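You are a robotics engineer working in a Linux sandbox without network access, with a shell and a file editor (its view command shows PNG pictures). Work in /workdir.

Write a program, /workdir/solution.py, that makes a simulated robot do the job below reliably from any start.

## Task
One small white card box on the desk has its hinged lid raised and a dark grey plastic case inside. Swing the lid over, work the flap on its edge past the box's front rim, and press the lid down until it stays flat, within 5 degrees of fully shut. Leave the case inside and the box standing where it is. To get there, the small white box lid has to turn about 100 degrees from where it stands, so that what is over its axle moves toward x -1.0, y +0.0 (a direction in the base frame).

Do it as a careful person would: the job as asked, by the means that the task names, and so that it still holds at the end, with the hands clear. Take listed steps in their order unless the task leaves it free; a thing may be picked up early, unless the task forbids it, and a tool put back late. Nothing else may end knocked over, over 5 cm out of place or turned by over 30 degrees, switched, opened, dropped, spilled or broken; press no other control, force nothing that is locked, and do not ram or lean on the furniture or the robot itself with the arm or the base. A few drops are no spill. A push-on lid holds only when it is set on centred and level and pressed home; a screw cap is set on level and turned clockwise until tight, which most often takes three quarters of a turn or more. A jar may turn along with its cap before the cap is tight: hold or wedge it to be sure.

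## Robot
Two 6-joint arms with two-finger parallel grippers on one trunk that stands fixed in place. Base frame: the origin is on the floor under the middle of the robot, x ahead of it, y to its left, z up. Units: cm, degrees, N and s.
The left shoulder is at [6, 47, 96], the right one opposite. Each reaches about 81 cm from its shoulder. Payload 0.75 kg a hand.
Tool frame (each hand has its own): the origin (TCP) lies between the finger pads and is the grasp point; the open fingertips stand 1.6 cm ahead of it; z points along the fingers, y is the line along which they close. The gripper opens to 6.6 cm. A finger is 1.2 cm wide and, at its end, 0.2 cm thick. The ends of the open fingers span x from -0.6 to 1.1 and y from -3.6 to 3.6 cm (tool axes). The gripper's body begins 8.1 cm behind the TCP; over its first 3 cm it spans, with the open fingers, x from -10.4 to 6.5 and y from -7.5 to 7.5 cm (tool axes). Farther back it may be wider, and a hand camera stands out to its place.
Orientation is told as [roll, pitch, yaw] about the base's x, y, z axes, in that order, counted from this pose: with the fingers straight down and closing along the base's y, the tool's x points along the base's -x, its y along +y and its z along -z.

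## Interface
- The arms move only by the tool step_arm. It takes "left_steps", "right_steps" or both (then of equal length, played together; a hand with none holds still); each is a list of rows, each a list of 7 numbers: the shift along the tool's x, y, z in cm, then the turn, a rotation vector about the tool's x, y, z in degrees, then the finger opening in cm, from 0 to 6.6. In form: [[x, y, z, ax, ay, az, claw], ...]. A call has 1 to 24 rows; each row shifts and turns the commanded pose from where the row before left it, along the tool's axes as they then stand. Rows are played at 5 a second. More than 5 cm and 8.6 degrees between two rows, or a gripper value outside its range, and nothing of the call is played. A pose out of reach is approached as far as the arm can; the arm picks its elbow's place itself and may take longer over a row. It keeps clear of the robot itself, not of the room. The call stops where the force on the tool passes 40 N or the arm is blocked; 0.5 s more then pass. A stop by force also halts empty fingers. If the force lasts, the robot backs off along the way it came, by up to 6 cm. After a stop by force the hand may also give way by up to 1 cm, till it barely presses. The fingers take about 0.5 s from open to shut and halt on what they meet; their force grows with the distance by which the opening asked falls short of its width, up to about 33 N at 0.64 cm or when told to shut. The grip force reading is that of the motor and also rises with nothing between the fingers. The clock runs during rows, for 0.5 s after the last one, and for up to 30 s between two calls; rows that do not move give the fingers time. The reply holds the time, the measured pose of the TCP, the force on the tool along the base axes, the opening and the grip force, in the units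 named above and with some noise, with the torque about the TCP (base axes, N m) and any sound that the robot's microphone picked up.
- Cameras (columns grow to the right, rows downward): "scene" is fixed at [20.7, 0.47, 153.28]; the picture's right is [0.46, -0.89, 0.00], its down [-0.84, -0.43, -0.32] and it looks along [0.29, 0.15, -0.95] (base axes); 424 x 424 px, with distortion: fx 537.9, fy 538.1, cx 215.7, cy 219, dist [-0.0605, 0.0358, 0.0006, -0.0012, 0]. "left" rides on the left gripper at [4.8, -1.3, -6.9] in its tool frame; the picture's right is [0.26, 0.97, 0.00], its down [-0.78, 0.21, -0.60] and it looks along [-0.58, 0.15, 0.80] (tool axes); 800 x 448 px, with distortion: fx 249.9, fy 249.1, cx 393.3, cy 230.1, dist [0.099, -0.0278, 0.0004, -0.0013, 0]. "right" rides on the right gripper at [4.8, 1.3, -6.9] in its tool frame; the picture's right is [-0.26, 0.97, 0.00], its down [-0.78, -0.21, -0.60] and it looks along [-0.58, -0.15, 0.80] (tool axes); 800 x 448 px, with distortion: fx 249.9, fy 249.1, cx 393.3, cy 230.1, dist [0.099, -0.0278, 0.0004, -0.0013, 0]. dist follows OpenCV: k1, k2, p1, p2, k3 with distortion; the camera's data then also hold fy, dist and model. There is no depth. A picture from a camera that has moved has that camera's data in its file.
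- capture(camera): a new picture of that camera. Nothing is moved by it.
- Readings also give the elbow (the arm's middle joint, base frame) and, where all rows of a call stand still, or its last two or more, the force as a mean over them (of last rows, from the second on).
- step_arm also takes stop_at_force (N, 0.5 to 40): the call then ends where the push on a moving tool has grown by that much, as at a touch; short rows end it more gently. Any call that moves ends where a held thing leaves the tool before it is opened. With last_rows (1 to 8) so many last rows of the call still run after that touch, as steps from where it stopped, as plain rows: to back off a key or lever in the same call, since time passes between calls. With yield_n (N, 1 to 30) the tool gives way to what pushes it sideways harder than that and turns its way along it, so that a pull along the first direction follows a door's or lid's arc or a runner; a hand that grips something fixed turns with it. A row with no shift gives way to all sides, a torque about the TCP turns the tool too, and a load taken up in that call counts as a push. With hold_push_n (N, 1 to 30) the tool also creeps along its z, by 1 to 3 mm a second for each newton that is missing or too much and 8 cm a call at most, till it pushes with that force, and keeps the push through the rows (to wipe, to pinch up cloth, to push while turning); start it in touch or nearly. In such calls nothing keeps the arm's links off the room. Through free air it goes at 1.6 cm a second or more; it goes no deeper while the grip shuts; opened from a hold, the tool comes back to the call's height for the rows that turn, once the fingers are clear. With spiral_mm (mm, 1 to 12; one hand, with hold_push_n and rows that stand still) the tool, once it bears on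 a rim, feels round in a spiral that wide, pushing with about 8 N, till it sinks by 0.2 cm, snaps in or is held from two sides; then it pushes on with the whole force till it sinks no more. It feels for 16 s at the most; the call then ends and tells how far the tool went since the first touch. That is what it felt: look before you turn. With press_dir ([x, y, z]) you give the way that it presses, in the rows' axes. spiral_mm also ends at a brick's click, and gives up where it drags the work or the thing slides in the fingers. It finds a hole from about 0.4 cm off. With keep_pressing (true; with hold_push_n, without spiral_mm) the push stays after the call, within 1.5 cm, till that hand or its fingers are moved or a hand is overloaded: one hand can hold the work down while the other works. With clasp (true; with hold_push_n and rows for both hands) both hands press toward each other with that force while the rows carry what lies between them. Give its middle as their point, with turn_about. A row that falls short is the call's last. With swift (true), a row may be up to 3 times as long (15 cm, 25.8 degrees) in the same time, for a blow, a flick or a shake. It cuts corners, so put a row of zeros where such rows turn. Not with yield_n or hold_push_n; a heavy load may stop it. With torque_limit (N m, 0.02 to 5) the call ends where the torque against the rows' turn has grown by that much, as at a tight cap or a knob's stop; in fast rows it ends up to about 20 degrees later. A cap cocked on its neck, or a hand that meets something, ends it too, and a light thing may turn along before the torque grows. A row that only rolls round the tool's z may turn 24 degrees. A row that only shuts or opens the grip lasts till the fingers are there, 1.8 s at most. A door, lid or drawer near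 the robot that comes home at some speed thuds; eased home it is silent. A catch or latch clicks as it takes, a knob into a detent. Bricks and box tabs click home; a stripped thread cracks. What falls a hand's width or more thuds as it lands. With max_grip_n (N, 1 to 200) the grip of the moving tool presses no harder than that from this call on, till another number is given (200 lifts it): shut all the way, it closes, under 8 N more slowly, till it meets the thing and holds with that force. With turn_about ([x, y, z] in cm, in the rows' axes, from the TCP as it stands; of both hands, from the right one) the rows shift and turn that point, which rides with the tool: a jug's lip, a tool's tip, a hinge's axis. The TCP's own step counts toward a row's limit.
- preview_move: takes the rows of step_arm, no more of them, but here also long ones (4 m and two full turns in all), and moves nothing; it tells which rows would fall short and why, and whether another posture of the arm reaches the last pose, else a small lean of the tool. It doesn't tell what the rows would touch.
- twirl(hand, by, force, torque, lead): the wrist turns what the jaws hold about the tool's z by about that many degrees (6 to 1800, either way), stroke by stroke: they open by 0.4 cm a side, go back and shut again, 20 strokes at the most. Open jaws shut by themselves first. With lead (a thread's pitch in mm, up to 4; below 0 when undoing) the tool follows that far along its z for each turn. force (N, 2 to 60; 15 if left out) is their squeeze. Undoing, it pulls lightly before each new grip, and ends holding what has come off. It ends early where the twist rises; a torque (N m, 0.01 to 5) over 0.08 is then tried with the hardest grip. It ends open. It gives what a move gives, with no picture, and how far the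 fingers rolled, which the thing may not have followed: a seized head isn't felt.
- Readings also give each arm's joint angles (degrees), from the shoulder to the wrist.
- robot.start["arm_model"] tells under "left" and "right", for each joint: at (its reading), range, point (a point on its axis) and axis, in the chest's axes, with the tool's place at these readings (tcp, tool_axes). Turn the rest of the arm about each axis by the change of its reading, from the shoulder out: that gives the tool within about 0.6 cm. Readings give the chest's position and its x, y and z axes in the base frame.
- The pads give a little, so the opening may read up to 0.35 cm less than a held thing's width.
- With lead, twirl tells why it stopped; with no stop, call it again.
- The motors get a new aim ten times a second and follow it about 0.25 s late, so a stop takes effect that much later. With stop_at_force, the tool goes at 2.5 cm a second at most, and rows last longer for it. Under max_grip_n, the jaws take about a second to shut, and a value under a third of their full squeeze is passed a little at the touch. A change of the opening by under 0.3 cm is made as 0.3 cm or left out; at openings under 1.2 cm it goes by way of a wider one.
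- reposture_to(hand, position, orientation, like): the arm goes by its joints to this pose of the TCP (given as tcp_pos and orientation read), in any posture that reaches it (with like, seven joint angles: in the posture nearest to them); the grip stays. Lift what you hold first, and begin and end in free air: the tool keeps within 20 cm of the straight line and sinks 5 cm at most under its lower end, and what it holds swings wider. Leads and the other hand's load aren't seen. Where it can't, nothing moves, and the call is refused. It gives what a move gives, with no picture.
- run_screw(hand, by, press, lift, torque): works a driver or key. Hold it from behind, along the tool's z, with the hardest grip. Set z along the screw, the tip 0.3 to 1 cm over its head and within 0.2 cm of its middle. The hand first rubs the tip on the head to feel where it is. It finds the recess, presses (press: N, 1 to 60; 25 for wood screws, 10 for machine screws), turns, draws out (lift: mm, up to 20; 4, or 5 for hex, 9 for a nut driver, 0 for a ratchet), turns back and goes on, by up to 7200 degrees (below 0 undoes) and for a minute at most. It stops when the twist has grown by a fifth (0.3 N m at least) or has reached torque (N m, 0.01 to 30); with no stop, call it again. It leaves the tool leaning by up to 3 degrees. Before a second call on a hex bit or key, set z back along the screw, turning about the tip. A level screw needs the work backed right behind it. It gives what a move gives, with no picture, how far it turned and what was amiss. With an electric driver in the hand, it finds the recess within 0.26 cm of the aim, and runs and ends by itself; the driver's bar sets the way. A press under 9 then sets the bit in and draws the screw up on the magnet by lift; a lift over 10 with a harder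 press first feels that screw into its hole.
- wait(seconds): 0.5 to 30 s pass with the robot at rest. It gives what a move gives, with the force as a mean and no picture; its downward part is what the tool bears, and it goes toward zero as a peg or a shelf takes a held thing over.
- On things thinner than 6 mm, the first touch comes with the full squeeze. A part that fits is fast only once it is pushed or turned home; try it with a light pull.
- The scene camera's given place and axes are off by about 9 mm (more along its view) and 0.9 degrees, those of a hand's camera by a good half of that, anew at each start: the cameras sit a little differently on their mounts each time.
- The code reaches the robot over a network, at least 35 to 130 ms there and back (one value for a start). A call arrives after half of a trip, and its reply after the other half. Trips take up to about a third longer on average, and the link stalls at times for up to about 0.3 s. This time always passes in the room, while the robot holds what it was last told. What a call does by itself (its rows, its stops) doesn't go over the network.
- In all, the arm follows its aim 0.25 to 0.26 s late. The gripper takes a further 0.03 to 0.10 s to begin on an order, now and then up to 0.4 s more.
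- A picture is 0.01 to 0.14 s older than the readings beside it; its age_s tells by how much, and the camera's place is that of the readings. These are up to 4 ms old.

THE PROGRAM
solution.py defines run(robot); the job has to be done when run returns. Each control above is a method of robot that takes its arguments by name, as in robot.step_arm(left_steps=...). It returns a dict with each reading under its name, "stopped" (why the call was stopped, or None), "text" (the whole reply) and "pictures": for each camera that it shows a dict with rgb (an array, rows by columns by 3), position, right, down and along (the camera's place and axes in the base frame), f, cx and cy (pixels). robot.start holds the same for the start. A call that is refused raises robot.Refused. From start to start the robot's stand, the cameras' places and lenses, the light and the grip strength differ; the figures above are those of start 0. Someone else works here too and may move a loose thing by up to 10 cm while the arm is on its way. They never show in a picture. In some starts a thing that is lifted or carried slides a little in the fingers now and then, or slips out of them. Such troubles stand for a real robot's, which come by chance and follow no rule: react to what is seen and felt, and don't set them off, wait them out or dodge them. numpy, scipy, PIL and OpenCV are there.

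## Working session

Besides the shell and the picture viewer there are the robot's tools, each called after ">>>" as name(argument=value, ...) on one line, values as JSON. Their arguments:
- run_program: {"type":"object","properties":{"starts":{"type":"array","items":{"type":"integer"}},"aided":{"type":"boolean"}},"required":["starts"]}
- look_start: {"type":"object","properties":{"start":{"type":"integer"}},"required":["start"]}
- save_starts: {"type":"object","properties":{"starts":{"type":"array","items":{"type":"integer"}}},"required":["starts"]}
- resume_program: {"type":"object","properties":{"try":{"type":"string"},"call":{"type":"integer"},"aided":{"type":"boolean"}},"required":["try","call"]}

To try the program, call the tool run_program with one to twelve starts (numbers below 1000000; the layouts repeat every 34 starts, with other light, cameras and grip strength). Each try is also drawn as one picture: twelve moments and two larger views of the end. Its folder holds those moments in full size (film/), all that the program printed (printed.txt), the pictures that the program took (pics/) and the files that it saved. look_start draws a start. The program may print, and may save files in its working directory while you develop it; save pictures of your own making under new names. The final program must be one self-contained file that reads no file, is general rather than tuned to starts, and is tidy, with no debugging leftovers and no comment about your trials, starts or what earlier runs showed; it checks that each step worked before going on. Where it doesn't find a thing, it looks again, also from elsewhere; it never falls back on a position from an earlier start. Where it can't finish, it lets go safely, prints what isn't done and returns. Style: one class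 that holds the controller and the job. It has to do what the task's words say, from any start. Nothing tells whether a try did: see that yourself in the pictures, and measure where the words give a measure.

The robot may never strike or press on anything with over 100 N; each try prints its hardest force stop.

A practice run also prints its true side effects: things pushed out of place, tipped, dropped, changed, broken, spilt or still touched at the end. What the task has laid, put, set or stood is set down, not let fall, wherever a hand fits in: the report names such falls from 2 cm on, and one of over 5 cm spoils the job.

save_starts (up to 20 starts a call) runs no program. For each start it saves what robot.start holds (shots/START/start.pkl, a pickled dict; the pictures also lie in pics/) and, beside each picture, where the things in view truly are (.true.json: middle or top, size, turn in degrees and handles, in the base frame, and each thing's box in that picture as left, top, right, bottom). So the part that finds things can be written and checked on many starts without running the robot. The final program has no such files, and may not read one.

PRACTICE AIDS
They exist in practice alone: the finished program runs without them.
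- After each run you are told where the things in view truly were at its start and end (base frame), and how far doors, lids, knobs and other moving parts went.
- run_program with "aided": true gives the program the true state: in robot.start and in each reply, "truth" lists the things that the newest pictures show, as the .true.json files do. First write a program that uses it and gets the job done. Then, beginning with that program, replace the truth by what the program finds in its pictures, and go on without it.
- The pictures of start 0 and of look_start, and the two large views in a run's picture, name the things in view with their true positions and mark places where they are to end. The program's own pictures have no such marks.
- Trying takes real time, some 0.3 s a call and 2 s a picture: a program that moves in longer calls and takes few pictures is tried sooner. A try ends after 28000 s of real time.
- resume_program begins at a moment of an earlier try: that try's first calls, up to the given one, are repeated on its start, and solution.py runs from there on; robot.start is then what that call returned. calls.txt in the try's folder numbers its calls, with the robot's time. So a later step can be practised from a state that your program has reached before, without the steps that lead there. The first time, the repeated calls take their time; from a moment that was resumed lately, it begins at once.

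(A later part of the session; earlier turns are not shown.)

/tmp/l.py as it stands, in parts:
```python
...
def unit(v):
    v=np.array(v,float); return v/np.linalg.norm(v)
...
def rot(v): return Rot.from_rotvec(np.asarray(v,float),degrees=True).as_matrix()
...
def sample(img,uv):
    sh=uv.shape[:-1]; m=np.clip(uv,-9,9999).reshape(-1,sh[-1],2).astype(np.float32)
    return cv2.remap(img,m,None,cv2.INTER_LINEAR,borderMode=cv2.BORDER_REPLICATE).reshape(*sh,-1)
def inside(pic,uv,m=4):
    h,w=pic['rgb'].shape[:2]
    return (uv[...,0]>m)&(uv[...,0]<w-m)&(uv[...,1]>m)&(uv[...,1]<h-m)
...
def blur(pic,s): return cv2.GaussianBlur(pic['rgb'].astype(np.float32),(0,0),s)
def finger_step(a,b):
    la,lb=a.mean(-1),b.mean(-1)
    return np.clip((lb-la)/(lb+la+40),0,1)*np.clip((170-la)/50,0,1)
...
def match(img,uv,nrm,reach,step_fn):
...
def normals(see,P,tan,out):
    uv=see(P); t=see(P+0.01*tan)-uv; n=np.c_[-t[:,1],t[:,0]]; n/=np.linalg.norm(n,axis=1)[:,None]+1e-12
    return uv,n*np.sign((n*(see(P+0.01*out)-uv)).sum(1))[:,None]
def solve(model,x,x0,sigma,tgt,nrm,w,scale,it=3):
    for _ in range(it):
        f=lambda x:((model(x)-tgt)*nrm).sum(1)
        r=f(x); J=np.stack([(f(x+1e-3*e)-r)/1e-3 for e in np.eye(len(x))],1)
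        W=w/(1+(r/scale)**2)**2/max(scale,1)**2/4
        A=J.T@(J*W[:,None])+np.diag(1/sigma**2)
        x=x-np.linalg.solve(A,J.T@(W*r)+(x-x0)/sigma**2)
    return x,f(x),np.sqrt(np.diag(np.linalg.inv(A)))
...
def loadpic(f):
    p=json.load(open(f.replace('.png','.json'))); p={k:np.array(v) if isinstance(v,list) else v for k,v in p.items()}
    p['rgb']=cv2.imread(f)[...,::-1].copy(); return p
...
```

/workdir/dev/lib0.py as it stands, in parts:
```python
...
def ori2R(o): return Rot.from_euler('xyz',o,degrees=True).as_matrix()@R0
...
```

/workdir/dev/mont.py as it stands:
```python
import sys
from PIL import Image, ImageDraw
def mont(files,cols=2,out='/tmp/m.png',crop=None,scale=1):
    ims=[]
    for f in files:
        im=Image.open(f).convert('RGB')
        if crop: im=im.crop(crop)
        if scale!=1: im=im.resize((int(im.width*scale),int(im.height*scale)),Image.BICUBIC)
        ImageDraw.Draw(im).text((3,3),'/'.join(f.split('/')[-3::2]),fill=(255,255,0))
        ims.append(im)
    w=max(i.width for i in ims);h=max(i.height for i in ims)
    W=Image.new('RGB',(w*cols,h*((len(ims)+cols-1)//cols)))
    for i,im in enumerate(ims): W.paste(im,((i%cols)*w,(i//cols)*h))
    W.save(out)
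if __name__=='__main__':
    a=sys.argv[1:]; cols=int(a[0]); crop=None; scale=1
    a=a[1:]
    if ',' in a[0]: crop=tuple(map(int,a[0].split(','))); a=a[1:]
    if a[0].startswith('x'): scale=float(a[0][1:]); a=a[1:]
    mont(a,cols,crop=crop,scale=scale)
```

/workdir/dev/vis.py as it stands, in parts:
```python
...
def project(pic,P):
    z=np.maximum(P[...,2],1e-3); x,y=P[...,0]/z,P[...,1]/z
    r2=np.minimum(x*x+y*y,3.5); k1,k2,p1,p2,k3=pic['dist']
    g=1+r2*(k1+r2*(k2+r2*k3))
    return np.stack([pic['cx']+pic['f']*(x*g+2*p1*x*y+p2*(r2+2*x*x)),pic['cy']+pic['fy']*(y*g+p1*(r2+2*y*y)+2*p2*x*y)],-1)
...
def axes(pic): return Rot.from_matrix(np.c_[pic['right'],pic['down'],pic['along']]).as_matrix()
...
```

View /tmp/m.png

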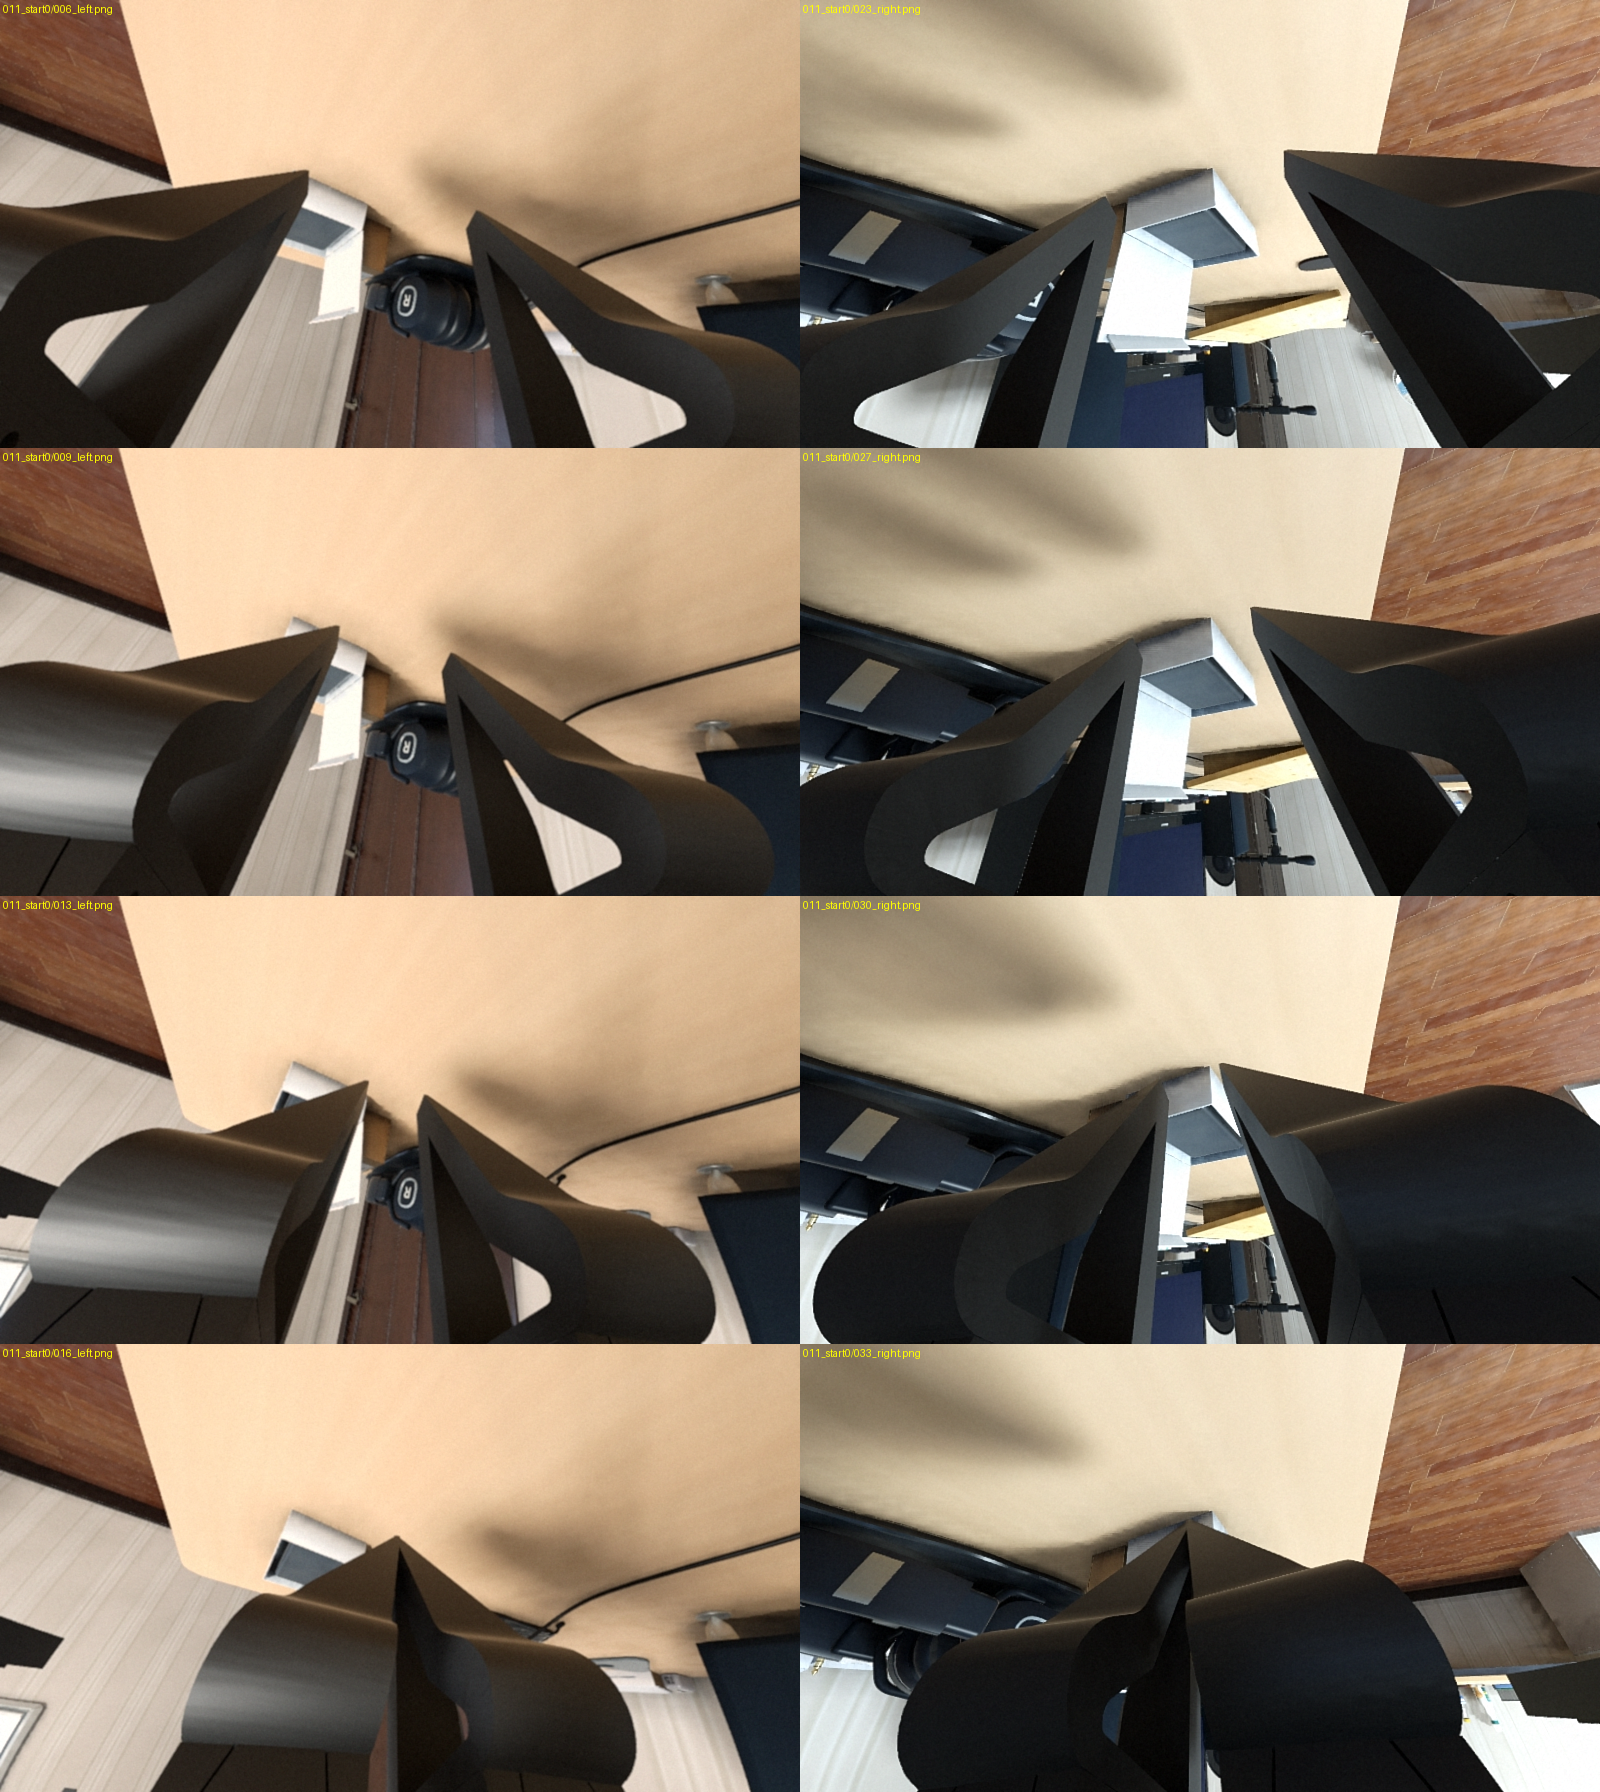

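```bash
cd /workdir; python3 dev/mont.py 2 280,135,520,265 x4 runs/011_start0/pics/{006_left,023_right,009_left,027_right,013_left,030_right,016_left,033_right}.png
```

```text
(no output)
```

View /tmp/m.png

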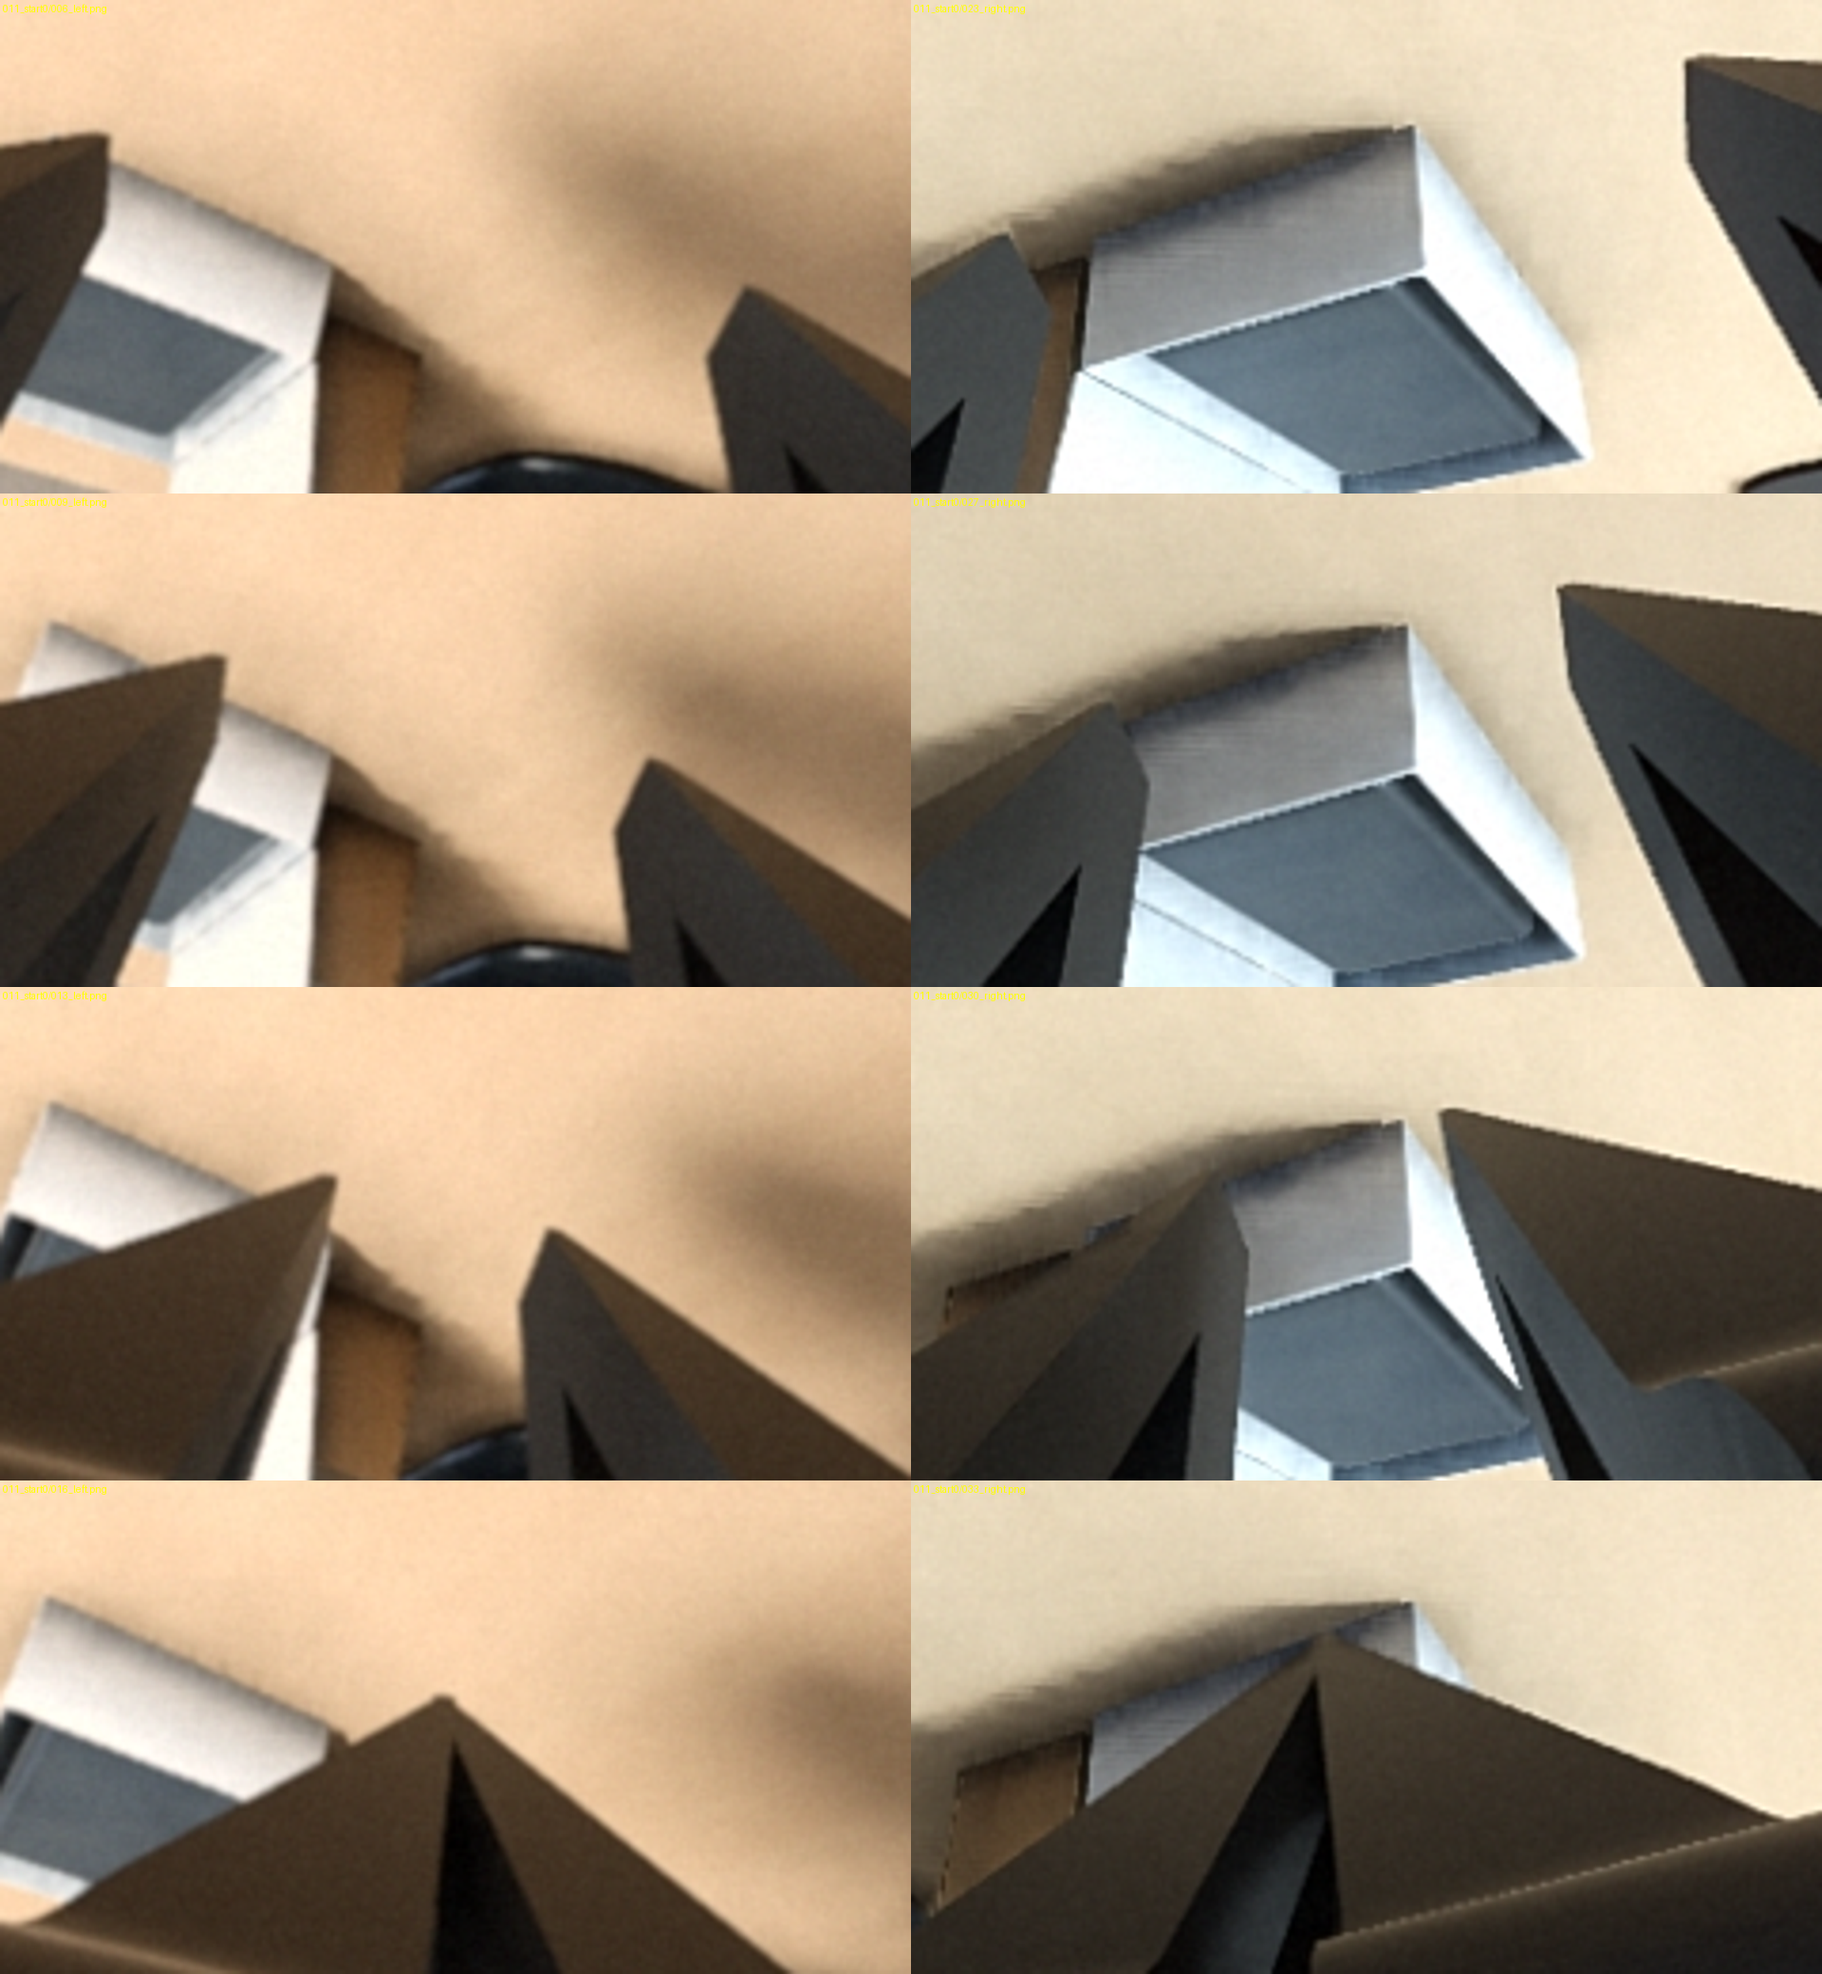

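```bash
cd /workdir; cat > dev/f1.py <<'EOF'
import sys; sys.path.insert(0,'/workdir/dev')
exec(open('/workdir/dev/lib0.py').read()); exec(open('/workdir/dev/vis.py').read())
from scipy.optimize import least_squares
import glob
# nominal mounts
def mount(st,h):
    cam=st['pictures'][h]; p,R=np.array(st[h+'_tcp_pos']),ori2R(st[h+'_orientation'])
    return R.T@(cam['position']-p),R.T@axes(cam)
data=[]
for n in range(34):
    st=pickle.load(open(f'/workdir/shots/{n}/start.pkl','rb'))
    for h in('left','right'):
        data.append((n,h,st['pictures'][h],st[h+'_gripper_width'],*mount(st,h)))
if __name__=='__main__':
    st=pickle.load(open('/workdir/shots/0/start.pkl','rb'))
    e,R=mount(st,'left'); pic=st['pictures']['left']
    k=3.85
    def px(x,y,row): return np.array([280+x/k-.5,135+(y-500.5*row)/k-.5])
    obsA=[(-3.295,px(111,137,0)),(3.295,px(755,290,0)),(-2.21,px(230,666,1)),(2.21,px(658,769,1)),(-1.105,px(342,1193,2)),(1.105,px(555,1245,2)),(0,px(453,1720,3))]
    obsB=[(-3.295,px(106,232,0)),(3.295,px(718,360,0)),(-2.21,px(220,755,1)),(2.21,px(624,843,1)),(1.105,px(527,1323,2))]
    for obs in(obsA,obsB):
        f=lambda x:np.concatenate([project(pic,(x[:3]+[0,y+np.sign(y)*x[3],0]-e)@R)-u for y,u in obs]+[[x[3]*5]])
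        r=least_squares(f,[0,0,1.6,0]); print(r.x,np.round(r.fun,1))
    for h in ('left','right'):
        E=np.array([d[4] for d in data if d[1]==h]); print(h,E.mean(0),E.std(0))
        Rm=Rot.from_matrix([d[5] for d in data if d[1]==h]); print(Rm.mean().as_matrix(), (Rm*Rm.mean().inv()).as_rotvec(degrees=True).std(0))
EOF
python3 dev/f1.py; python3 dev/mont.py 4 x0.6 shots/{0,1,2,3,4,5,6,7,8,9}/pics/*_{left,right}.png
```

```text
[ 3.88159491e-01  1.36188387e-02  1.64948153e+00 -4.35842387e-04] [ 0.2 -0.3  0.   0.2 -0.2 -0.1 -0.1 -0.1  0.2  0.2  0.3  0.  -0.4  0.2
 -0. ]
[-0.54658547  0.02548529  1.55843371 -0.02675073] [ 0.5 -1.2 -0.2  1.3 -0.1 -0.4 -0.   0.4 -0.1  0.1 -0.1]
left [ 4.78146653 -1.27435026 -7.0023381 ] [0.05824746 0.05504539 0.02556255]
[[ 2.55919177e-01 -7.75919876e-01 -5.76587999e-01]
 [ 9.66698182e-01  2.05418946e-01  1.52635782e-01]
 [ 8.96262027e-06 -5.96448994e-01  8.02650981e-01]] [0.06422645 0.04482309 0.06488083]
right [ 4.78609121  1.26146065 -6.94215105] [0.04948064 0.05042869 0.01566478]
[[-2.56017704e-01 -7.75871165e-01 -5.76609808e-01]
 [ 9.66672054e-01 -2.05316252e-01 -1.52939126e-01]
 [ 2.73693025e-04 -5.96547712e-01  8.02577568e-01]] [0.06308624 0.04189708 0.06983103]
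```

View /tmp/m.png

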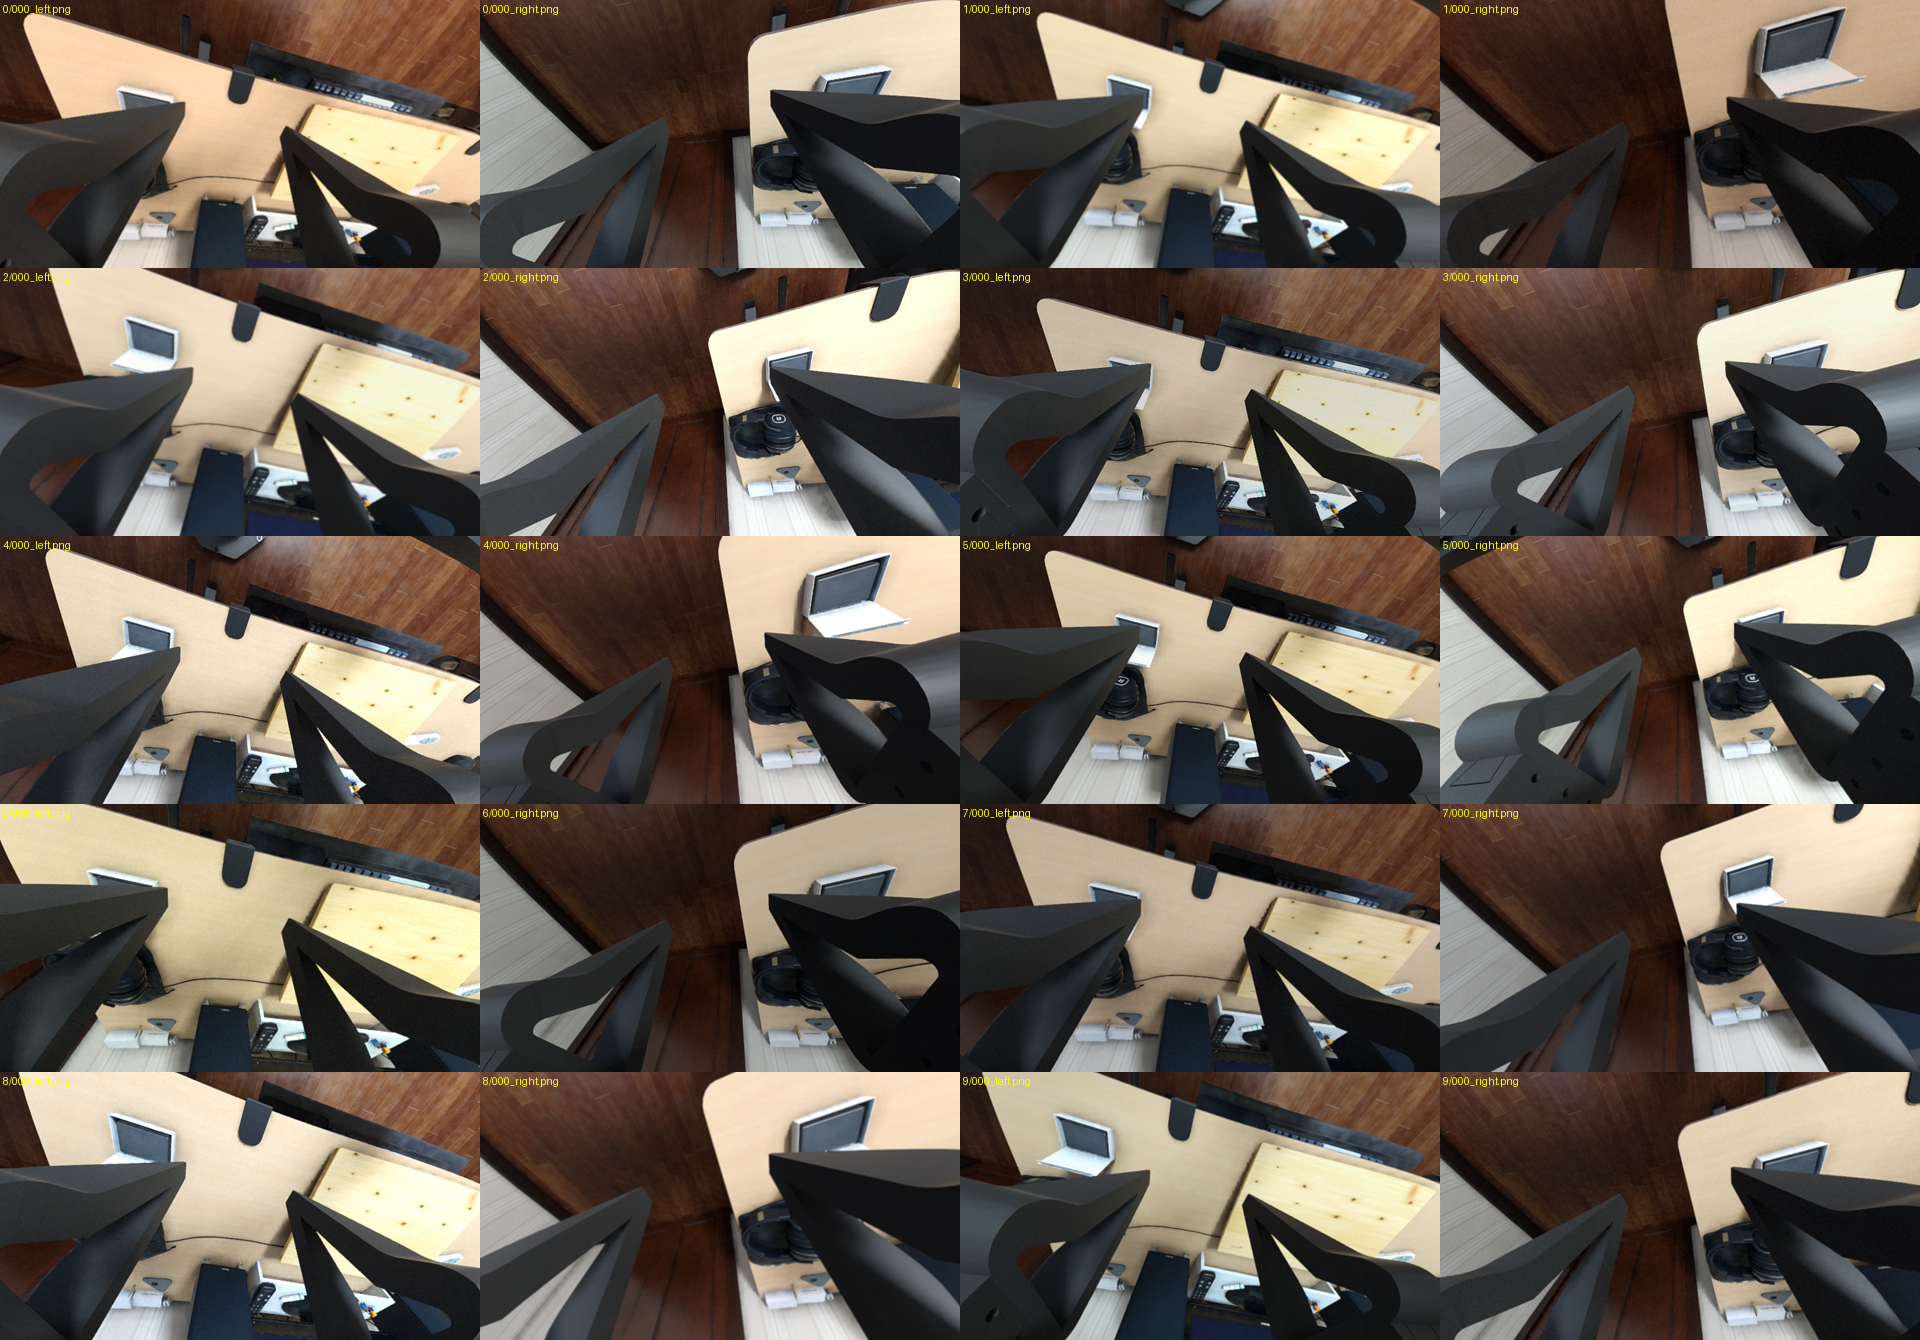

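```bash
cd /workdir; cat > dev/f2.py <<'EOF'
exec(open('/workdir/dev/f1.py').read().split("if __name__")[0])
for f,h,w in(('006','left',6.59),('009','left',4.42),('013','left',2.21),('016','left',0),('023','right',6.59),('027','right',4.42),('030','right',2.21),('033','right',0)):
    d=[d for d in data if d[0]==0 and d[1]==h][0]
    data.append((0,h,loadpic(f'/workdir/runs/011_start0/pics/{f}_{h}.png'),w,d[4],d[5]))
def segs(m):
    A=np.array([0.39,0,m[0]]);B=np.array([-0.5,0,m[1]]);B2=np.array([m[2],0,1.5]);C=np.array([m[3],0,-2.])
    A2=np.array([m[4],m[5],1.5]);E=np.array([m[6],m[7],-1.5])
    return [(A,B,8,.12,.85),(B2,C,20,0.02,1),(A2,E,20,0.02,1)],np.array([-0.3,0.1,0])
def fpts(m,w):
    S,c=segs(m);P=[];T=[];O=[];K=[]
    for sg in(-1,1):
        f=lambda p:p*[1,sg,1]+[0,sg*w/2,0]
        for k,(a,b,n,lo,hi) in enumerate(S):
            t=np.linspace(lo,hi,n)[:,None]; p=f(a+(b-a)*t); P.append(p);T.append(np.tile(f(b)-f(a),(n,1)));O.append(p-f(c+[0,0.1,-1]));K+=[k]*n
    return np.vstack(P),np.vstack(T),np.vstack(O),np.array(K)
def seeF(pic,e,R,x,P): return project(pic,(P-e-x[:3])@(rot(x[3:])@R))
def vis_ok(P,K,e,x,w):
    ey=(e+x[:3])[1]; sg=np.repeat([-1,1],len(P)//2)
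    return (K==2)|((sg*(P[:,1]-ey)>0.3)&(w>1))
def fitF(pic,w,e,R,m):
    P,T,O,K=fpts(m,w); x=np.zeros(6); sig=np.r_[.6,.6,.6,.6,.6,.6]
    img=blur(pic,1.5); best=None
    uv,n=normals(lambda P:seeF(pic,e,R,x,P),P,T,O); ok=vis_ok(P,K,e,x,w)
    g=np.arange(-1.2,1.21,0.12); G=np.array(list(itertools.product(g,g,g)))
    U=project(pic,(P[None,::2]-e-G[:,None])@R)
    s=(finger_step(sample(img,U-3*n[::2]),sample(img,U+3*n[::2]))*ok[::2]).sum(1)
    x[:3]=G[s.argmax()]
    img=blur(pic,0.7)
    for reach in(8,6,4,3):
        uv,n=normals(lambda P:seeF(pic,e,R,x,P),P,T,O); d,wt=match(img,uv,n,reach,finger_step); wt=wt*vis_ok(P,K,e,x,w)*inside(pic,uv)
        tgt=uv+d[:,None]*n
        x,r,sd=solve(lambda x:seeF(pic,e,R,x,P),x,np.zeros(6),sig,tgt,n,wt*10,reach/3)
    return x,r,wt,tgt,n,uv
m=np.array([1.6,1.6,-0.55,-2.9,0.39,0.1,0.2,1.0])
for it in range(4):
    res=[fitF(d[2],d[3],d[4],d[5],m) for d in data]
    print(it,np.round(m,3),[int(((np.abs(r[1])<1)&(r[2]>0.1)).sum()) for r in res])
    keys=sorted({d[:2] for d in data}); idx=[keys.index(d[:2]) for d in data]
    X=np.zeros((len(keys),6))
    for i,r in zip(idx,res): X[i]=r[0] if not X[i].any() else X[i]
    def F(v):
        mm=v[:8];XX=v[8:].reshape(-1,6);o=[]
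        for i,d,r in zip(idx,data,res):
            o.append(((seeF(d[2],d[4],d[5],XX[i],fpts(mm,d[3])[0])-r[3])*r[4]).sum(1)*np.sqrt(r[2]*2))
        return np.concatenate(o+[(XX/[.4,.4,.4,.5,.5,.5]*0.5).ravel()])
    from scipy.sparse import lil_matrix
    n1=len(res[0][1]); Sp=lil_matrix((n1*len(data)+X.size,8+X.size))
    for j,i in enumerate(idx): Sp[j*n1:(j+1)*n1,:8]=1; Sp[j*n1:(j+1)*n1,8+6*i:14+6*i]=1
    for j in range(X.size): Sp[n1*len(data)+j,8+j]=1
    o=least_squares(F,np.r_[m,X.ravel()],jac_sparsity=Sp,loss='cauchy',f_scale=0.7,x_scale='jac',max_nfev=40)
    m=o.x[:8]; X=o.x[8:].reshape(-1,6); print(np.round(m,3),X.mean(0).round(2),X.std(0).round(2),np.median(np.abs(o.fun)))
print(np.round([r[0] for r in res[:2]+res[-8:]],2))
ims=[]
for d,r in list(zip(data,res))[:8]+list(zip(data,res))[-8:]:
    im=d[2]['rgb'][...,::-1].copy()
    for p,w,e in zip(r[5],r[2],r[1]): cv2.circle(im,tuple(np.round(p).astype(int)),1,(0,255,0) if w>.1 and abs(e)<1 else (0,0,255),-1)
    ims.append(im[110:370,160:640])
cv2.imwrite('/tmp/m.png',np.vstack([np.hstack(ims[i:i+4]) for i in range(0,16,4)]))
EOF
time python3 dev/f2.py
```

```text
0 [ 1.6   1.6  -0.55 -2.9   0.39  0.1   0.2   1.  ] [25, 15, 23, 17, 22, 19, 26, 19, 24, 16, 23, 15, 27, 14, 28, 14, 25, 12, 24, 19, 27, 15, 25, 13, 22, 16, 26, 16, 20, 13, 25, 21, 30, 14, 24, 15, 24, 15, 24, 16, 18, 17, 26, 31, 21, 18, 24, 16, 22, 14, 24, 24, 25, 16, 21, 17, 25, 16, 26, 9, 25, 14, 14, 15, 27, 16, 23, 20, 22, 22, 11, 21, 25, 22, 24, 22]
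[ 1.59   1.616 -0.67  -2.782  0.362  0.056  0.269  1.018] [-0.52 -0.1  -0.17 -0.1   0.04  0.14] [0.38 0.3  0.47 0.17 0.14 0.16] 0.08778939045991693
1 [ 1.59   1.616 -0.67  -2.782  0.362  0.056  0.269  1.018] [26, 22, 25, 25, 25, 33, 28, 28, 26, 26, 26, 17, 18, 16, 22, 16, 27, 14, 22, 30, 24, 16, 24, 15, 26, 28, 23, 15, 21, 18, 27, 29, 23, 23, 24, 28, 24, 14, 24, 18, 22, 27, 26, 27, 23, 22, 26, 24, 22, 19, 17, 30, 29, 25, 20, 25, 24, 17, 24, 12, 26, 15, 14, 18, 26, 21, 26, 30, 22, 21, 13, 19, 29, 31, 33, 22]
[ 1.595  1.625 -0.718 -2.699  0.323  0.038  0.311  1.017] [-0.55 -0.11 -0.14 -0.15  0.12  0.13] [0.39 0.31 0.49 0.23 0.2  0.21] 0.08539783136222362
2 [ 1.595  1.625 -0.718 -2.699  0.323  0.038  0.311  1.017] [27, 30, 29, 31, 24, 31, 28, 29, 30, 28, 25, 23, 14, 21, 25, 30, 29, 15, 23, 29, 26, 18, 16, 22, 26, 27, 25, 17, 24, 29, 27, 28, 23, 30, 23, 29, 27, 16, 28, 25, 22, 32, 30, 17, 22, 22, 26, 30, 20, 26, 20, 29, 32, 29, 19, 29, 25, 23, 25, 12, 24, 14, 15, 28, 28, 28, 16, 30, 22, 21, 13, 13, 27, 32, 32, 16]
[ 1.602  1.634 -0.731 -2.64   0.284  0.042  0.342  1.008] [-0.57 -0.13 -0.17 -0.11  0.14  0.11] [0.4  0.3  0.46 0.24 0.22 0.25] 0.08490026710405195
3 [ 1.602  1.634 -0.731 -2.64   0.284  0.042  0.342  1.008] [31, 31, 29, 29, 26, 30, 33, 29, 33, 29, 27, 27, 15, 29, 27, 30, 28, 22, 26, 29, 26, 25, 17, 30, 28, 28, 24, 28, 19, 28, 26, 27, 27, 30, 26, 30, 29, 21, 29, 30, 23, 31, 33, 16, 18, 22, 24, 31, 24, 30, 18, 28, 29, 30, 17, 29, 29, 31, 24, 23, 28, 20, 15, 29, 27, 29, 29, 30, 24, 22, 15, 9, 24, 32, 29, 12]
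[ 1.616  1.645 -0.746 -2.545  0.248  0.06   0.363  0.994] [-0.57 -0.12 -0.15 -0.04  0.1   0.06] [0.42 0.31 0.46 0.3  0.31 0.28] 0.08800958262283204
[[-0.28 -0.03 -0.04  0.02  0.14 -0.11]
 [-0.53 -0.33 -0.7  -0.17 -0.08  0.19]
 [-0.37 -0.03 -0.03 -0.15  0.09  0.17]
 [-0.37 -0.02 -0.08  0.12  0.   -0.12]
 [-0.46  0.02  0.04  0.07 -0.03 -0.03]
 [ 0.54 -0.36  0.4   0.21 -0.03 -0.03]
 [-0.1  -0.06  1.1   0.35 -0.15 -0.12]
 [ 1.04  1.22  0.45 -0.27  0.27 -0.18]
 [ 0.41  0.26  0.96 -0.76 -0.2   0.11]
 [-0.04  0.31  0.04 -0.34 -0.29  0.06]]
real	1m11.416s
user	1m8.543s
sys	0m3.186s
```

View /tmp/m.png

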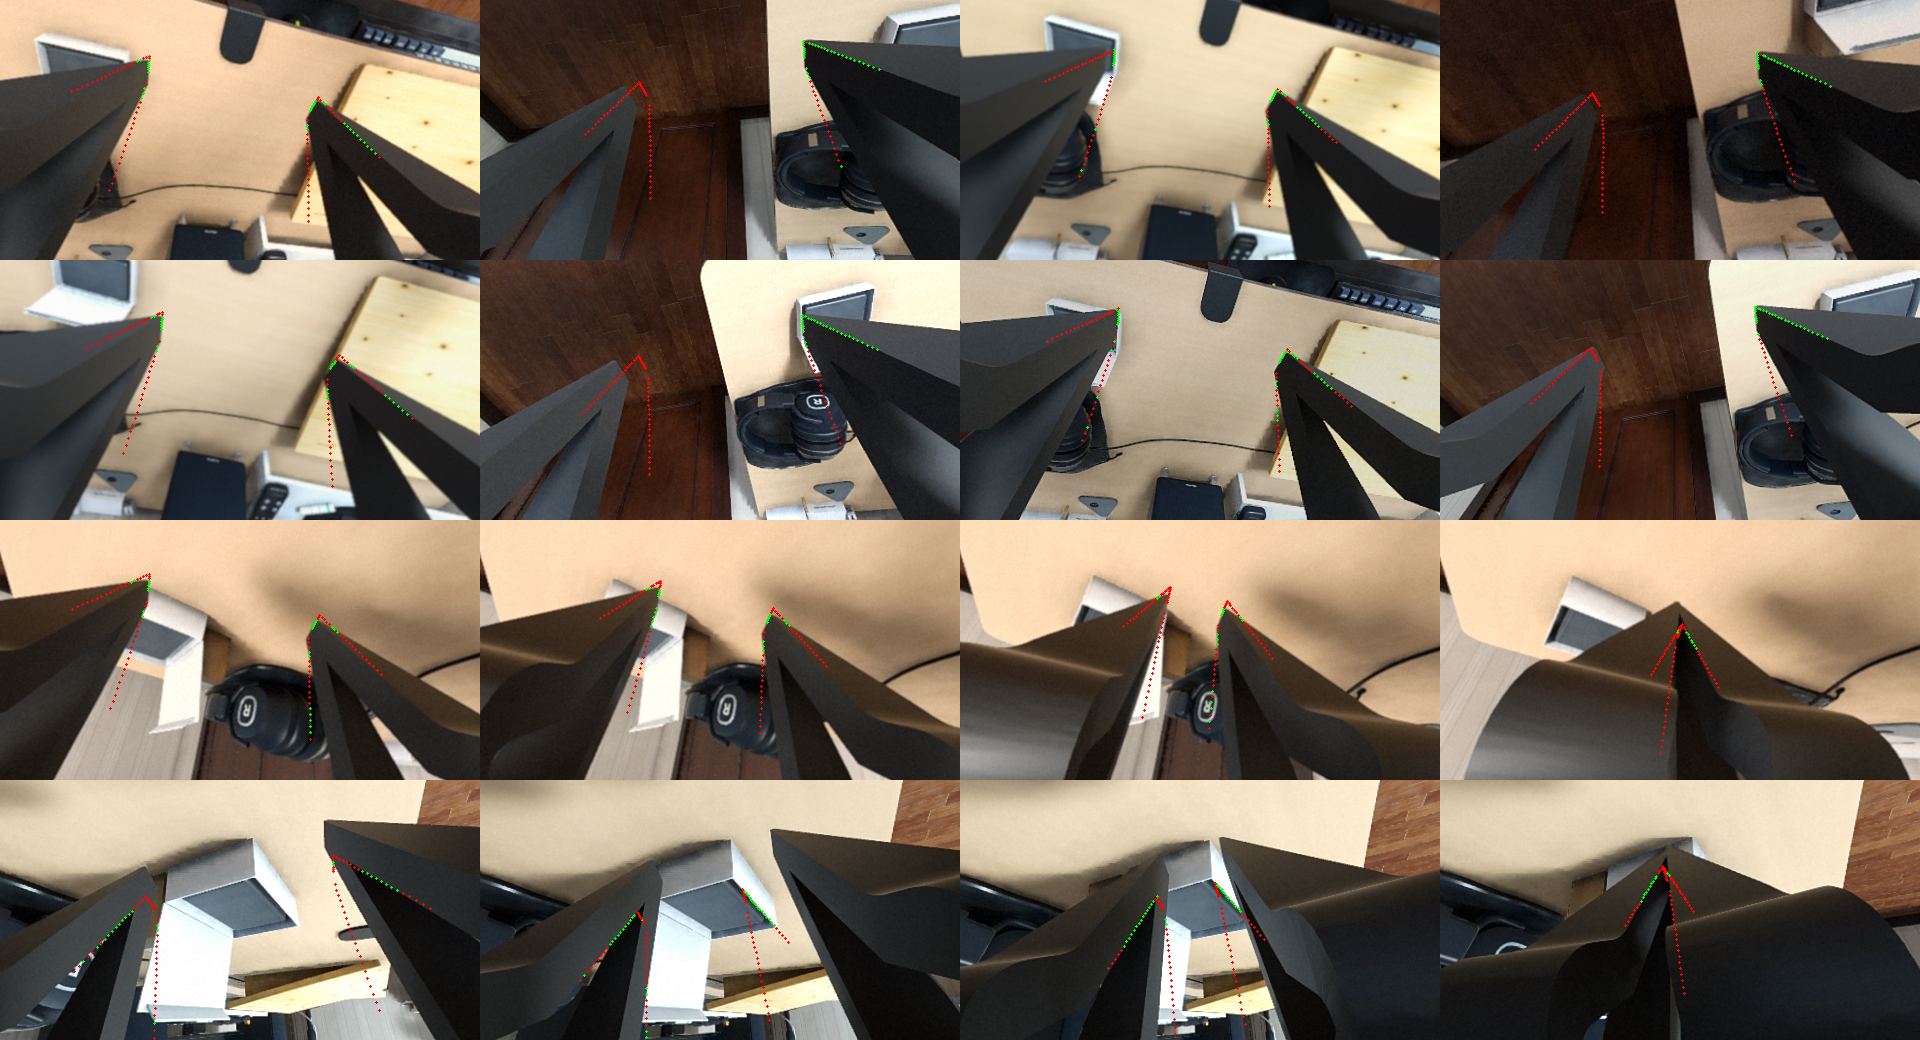

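```bash
cd /workdir; cat > dev/f3.py <<'EOF'
exec(open('/workdir/dev/f1.py').read().split("if __name__")[0])
st=pickle.load(open('/workdir/shots/0/start.pkl','rb')); e,R=mount(st,'left'); pic=st['pictures']['left']
def ray(u):
    r=least_squares(lambda v:project(pic,np.r_[v,1])-u,[0,0]); return R@np.r_[r.x,1]
for y,u in((-3.295,(172,446)),(3.295,(526,446)),(-2.21,(232,446)),(2.21,(467,446)),(1.105,(408,446))):
    d=ray(np.array(u,float)); print(y,e+d*(y-e[1])/d[1])
obs=[(-3.295,(60,207)),(3.295,(640,318)),(-1.105,(190,236)),(1.105,(555,287)),(-1e-3,(290,250)),(1e-3,(505,282))]
def f(x):
    o=[]
    for y,u in obs:
        s=np.sign(y);a=np.array([.39,y+s*.05,1.6]);b=np.array([x[0],y+s*x[1],-1.5]);n=unit(np.cross(a-e,b-e));o.append(n@unit(ray(np.array(u,float)))*250)
    return o
r=least_squares(f,[0.5,1]);print(r.x,r.fun)
EOF
python3 dev/f3.py
```

```text
-3.295 [-1.26749601 -3.295      -5.58970541]
3.295 [-1.39153369  3.295      -5.17428531]
-2.21 [-0.06162417 -2.21       -5.8470646 ]
2.21 [-1.96658584  2.21       -5.13258577]
1.105 [-2.83128179  1.105      -5.0080082 ]
[0.95160657 1.5116864 ] [-0.75465613  4.86990276  5.71234269 -3.55445339 -3.98559078  1.57452927]
```

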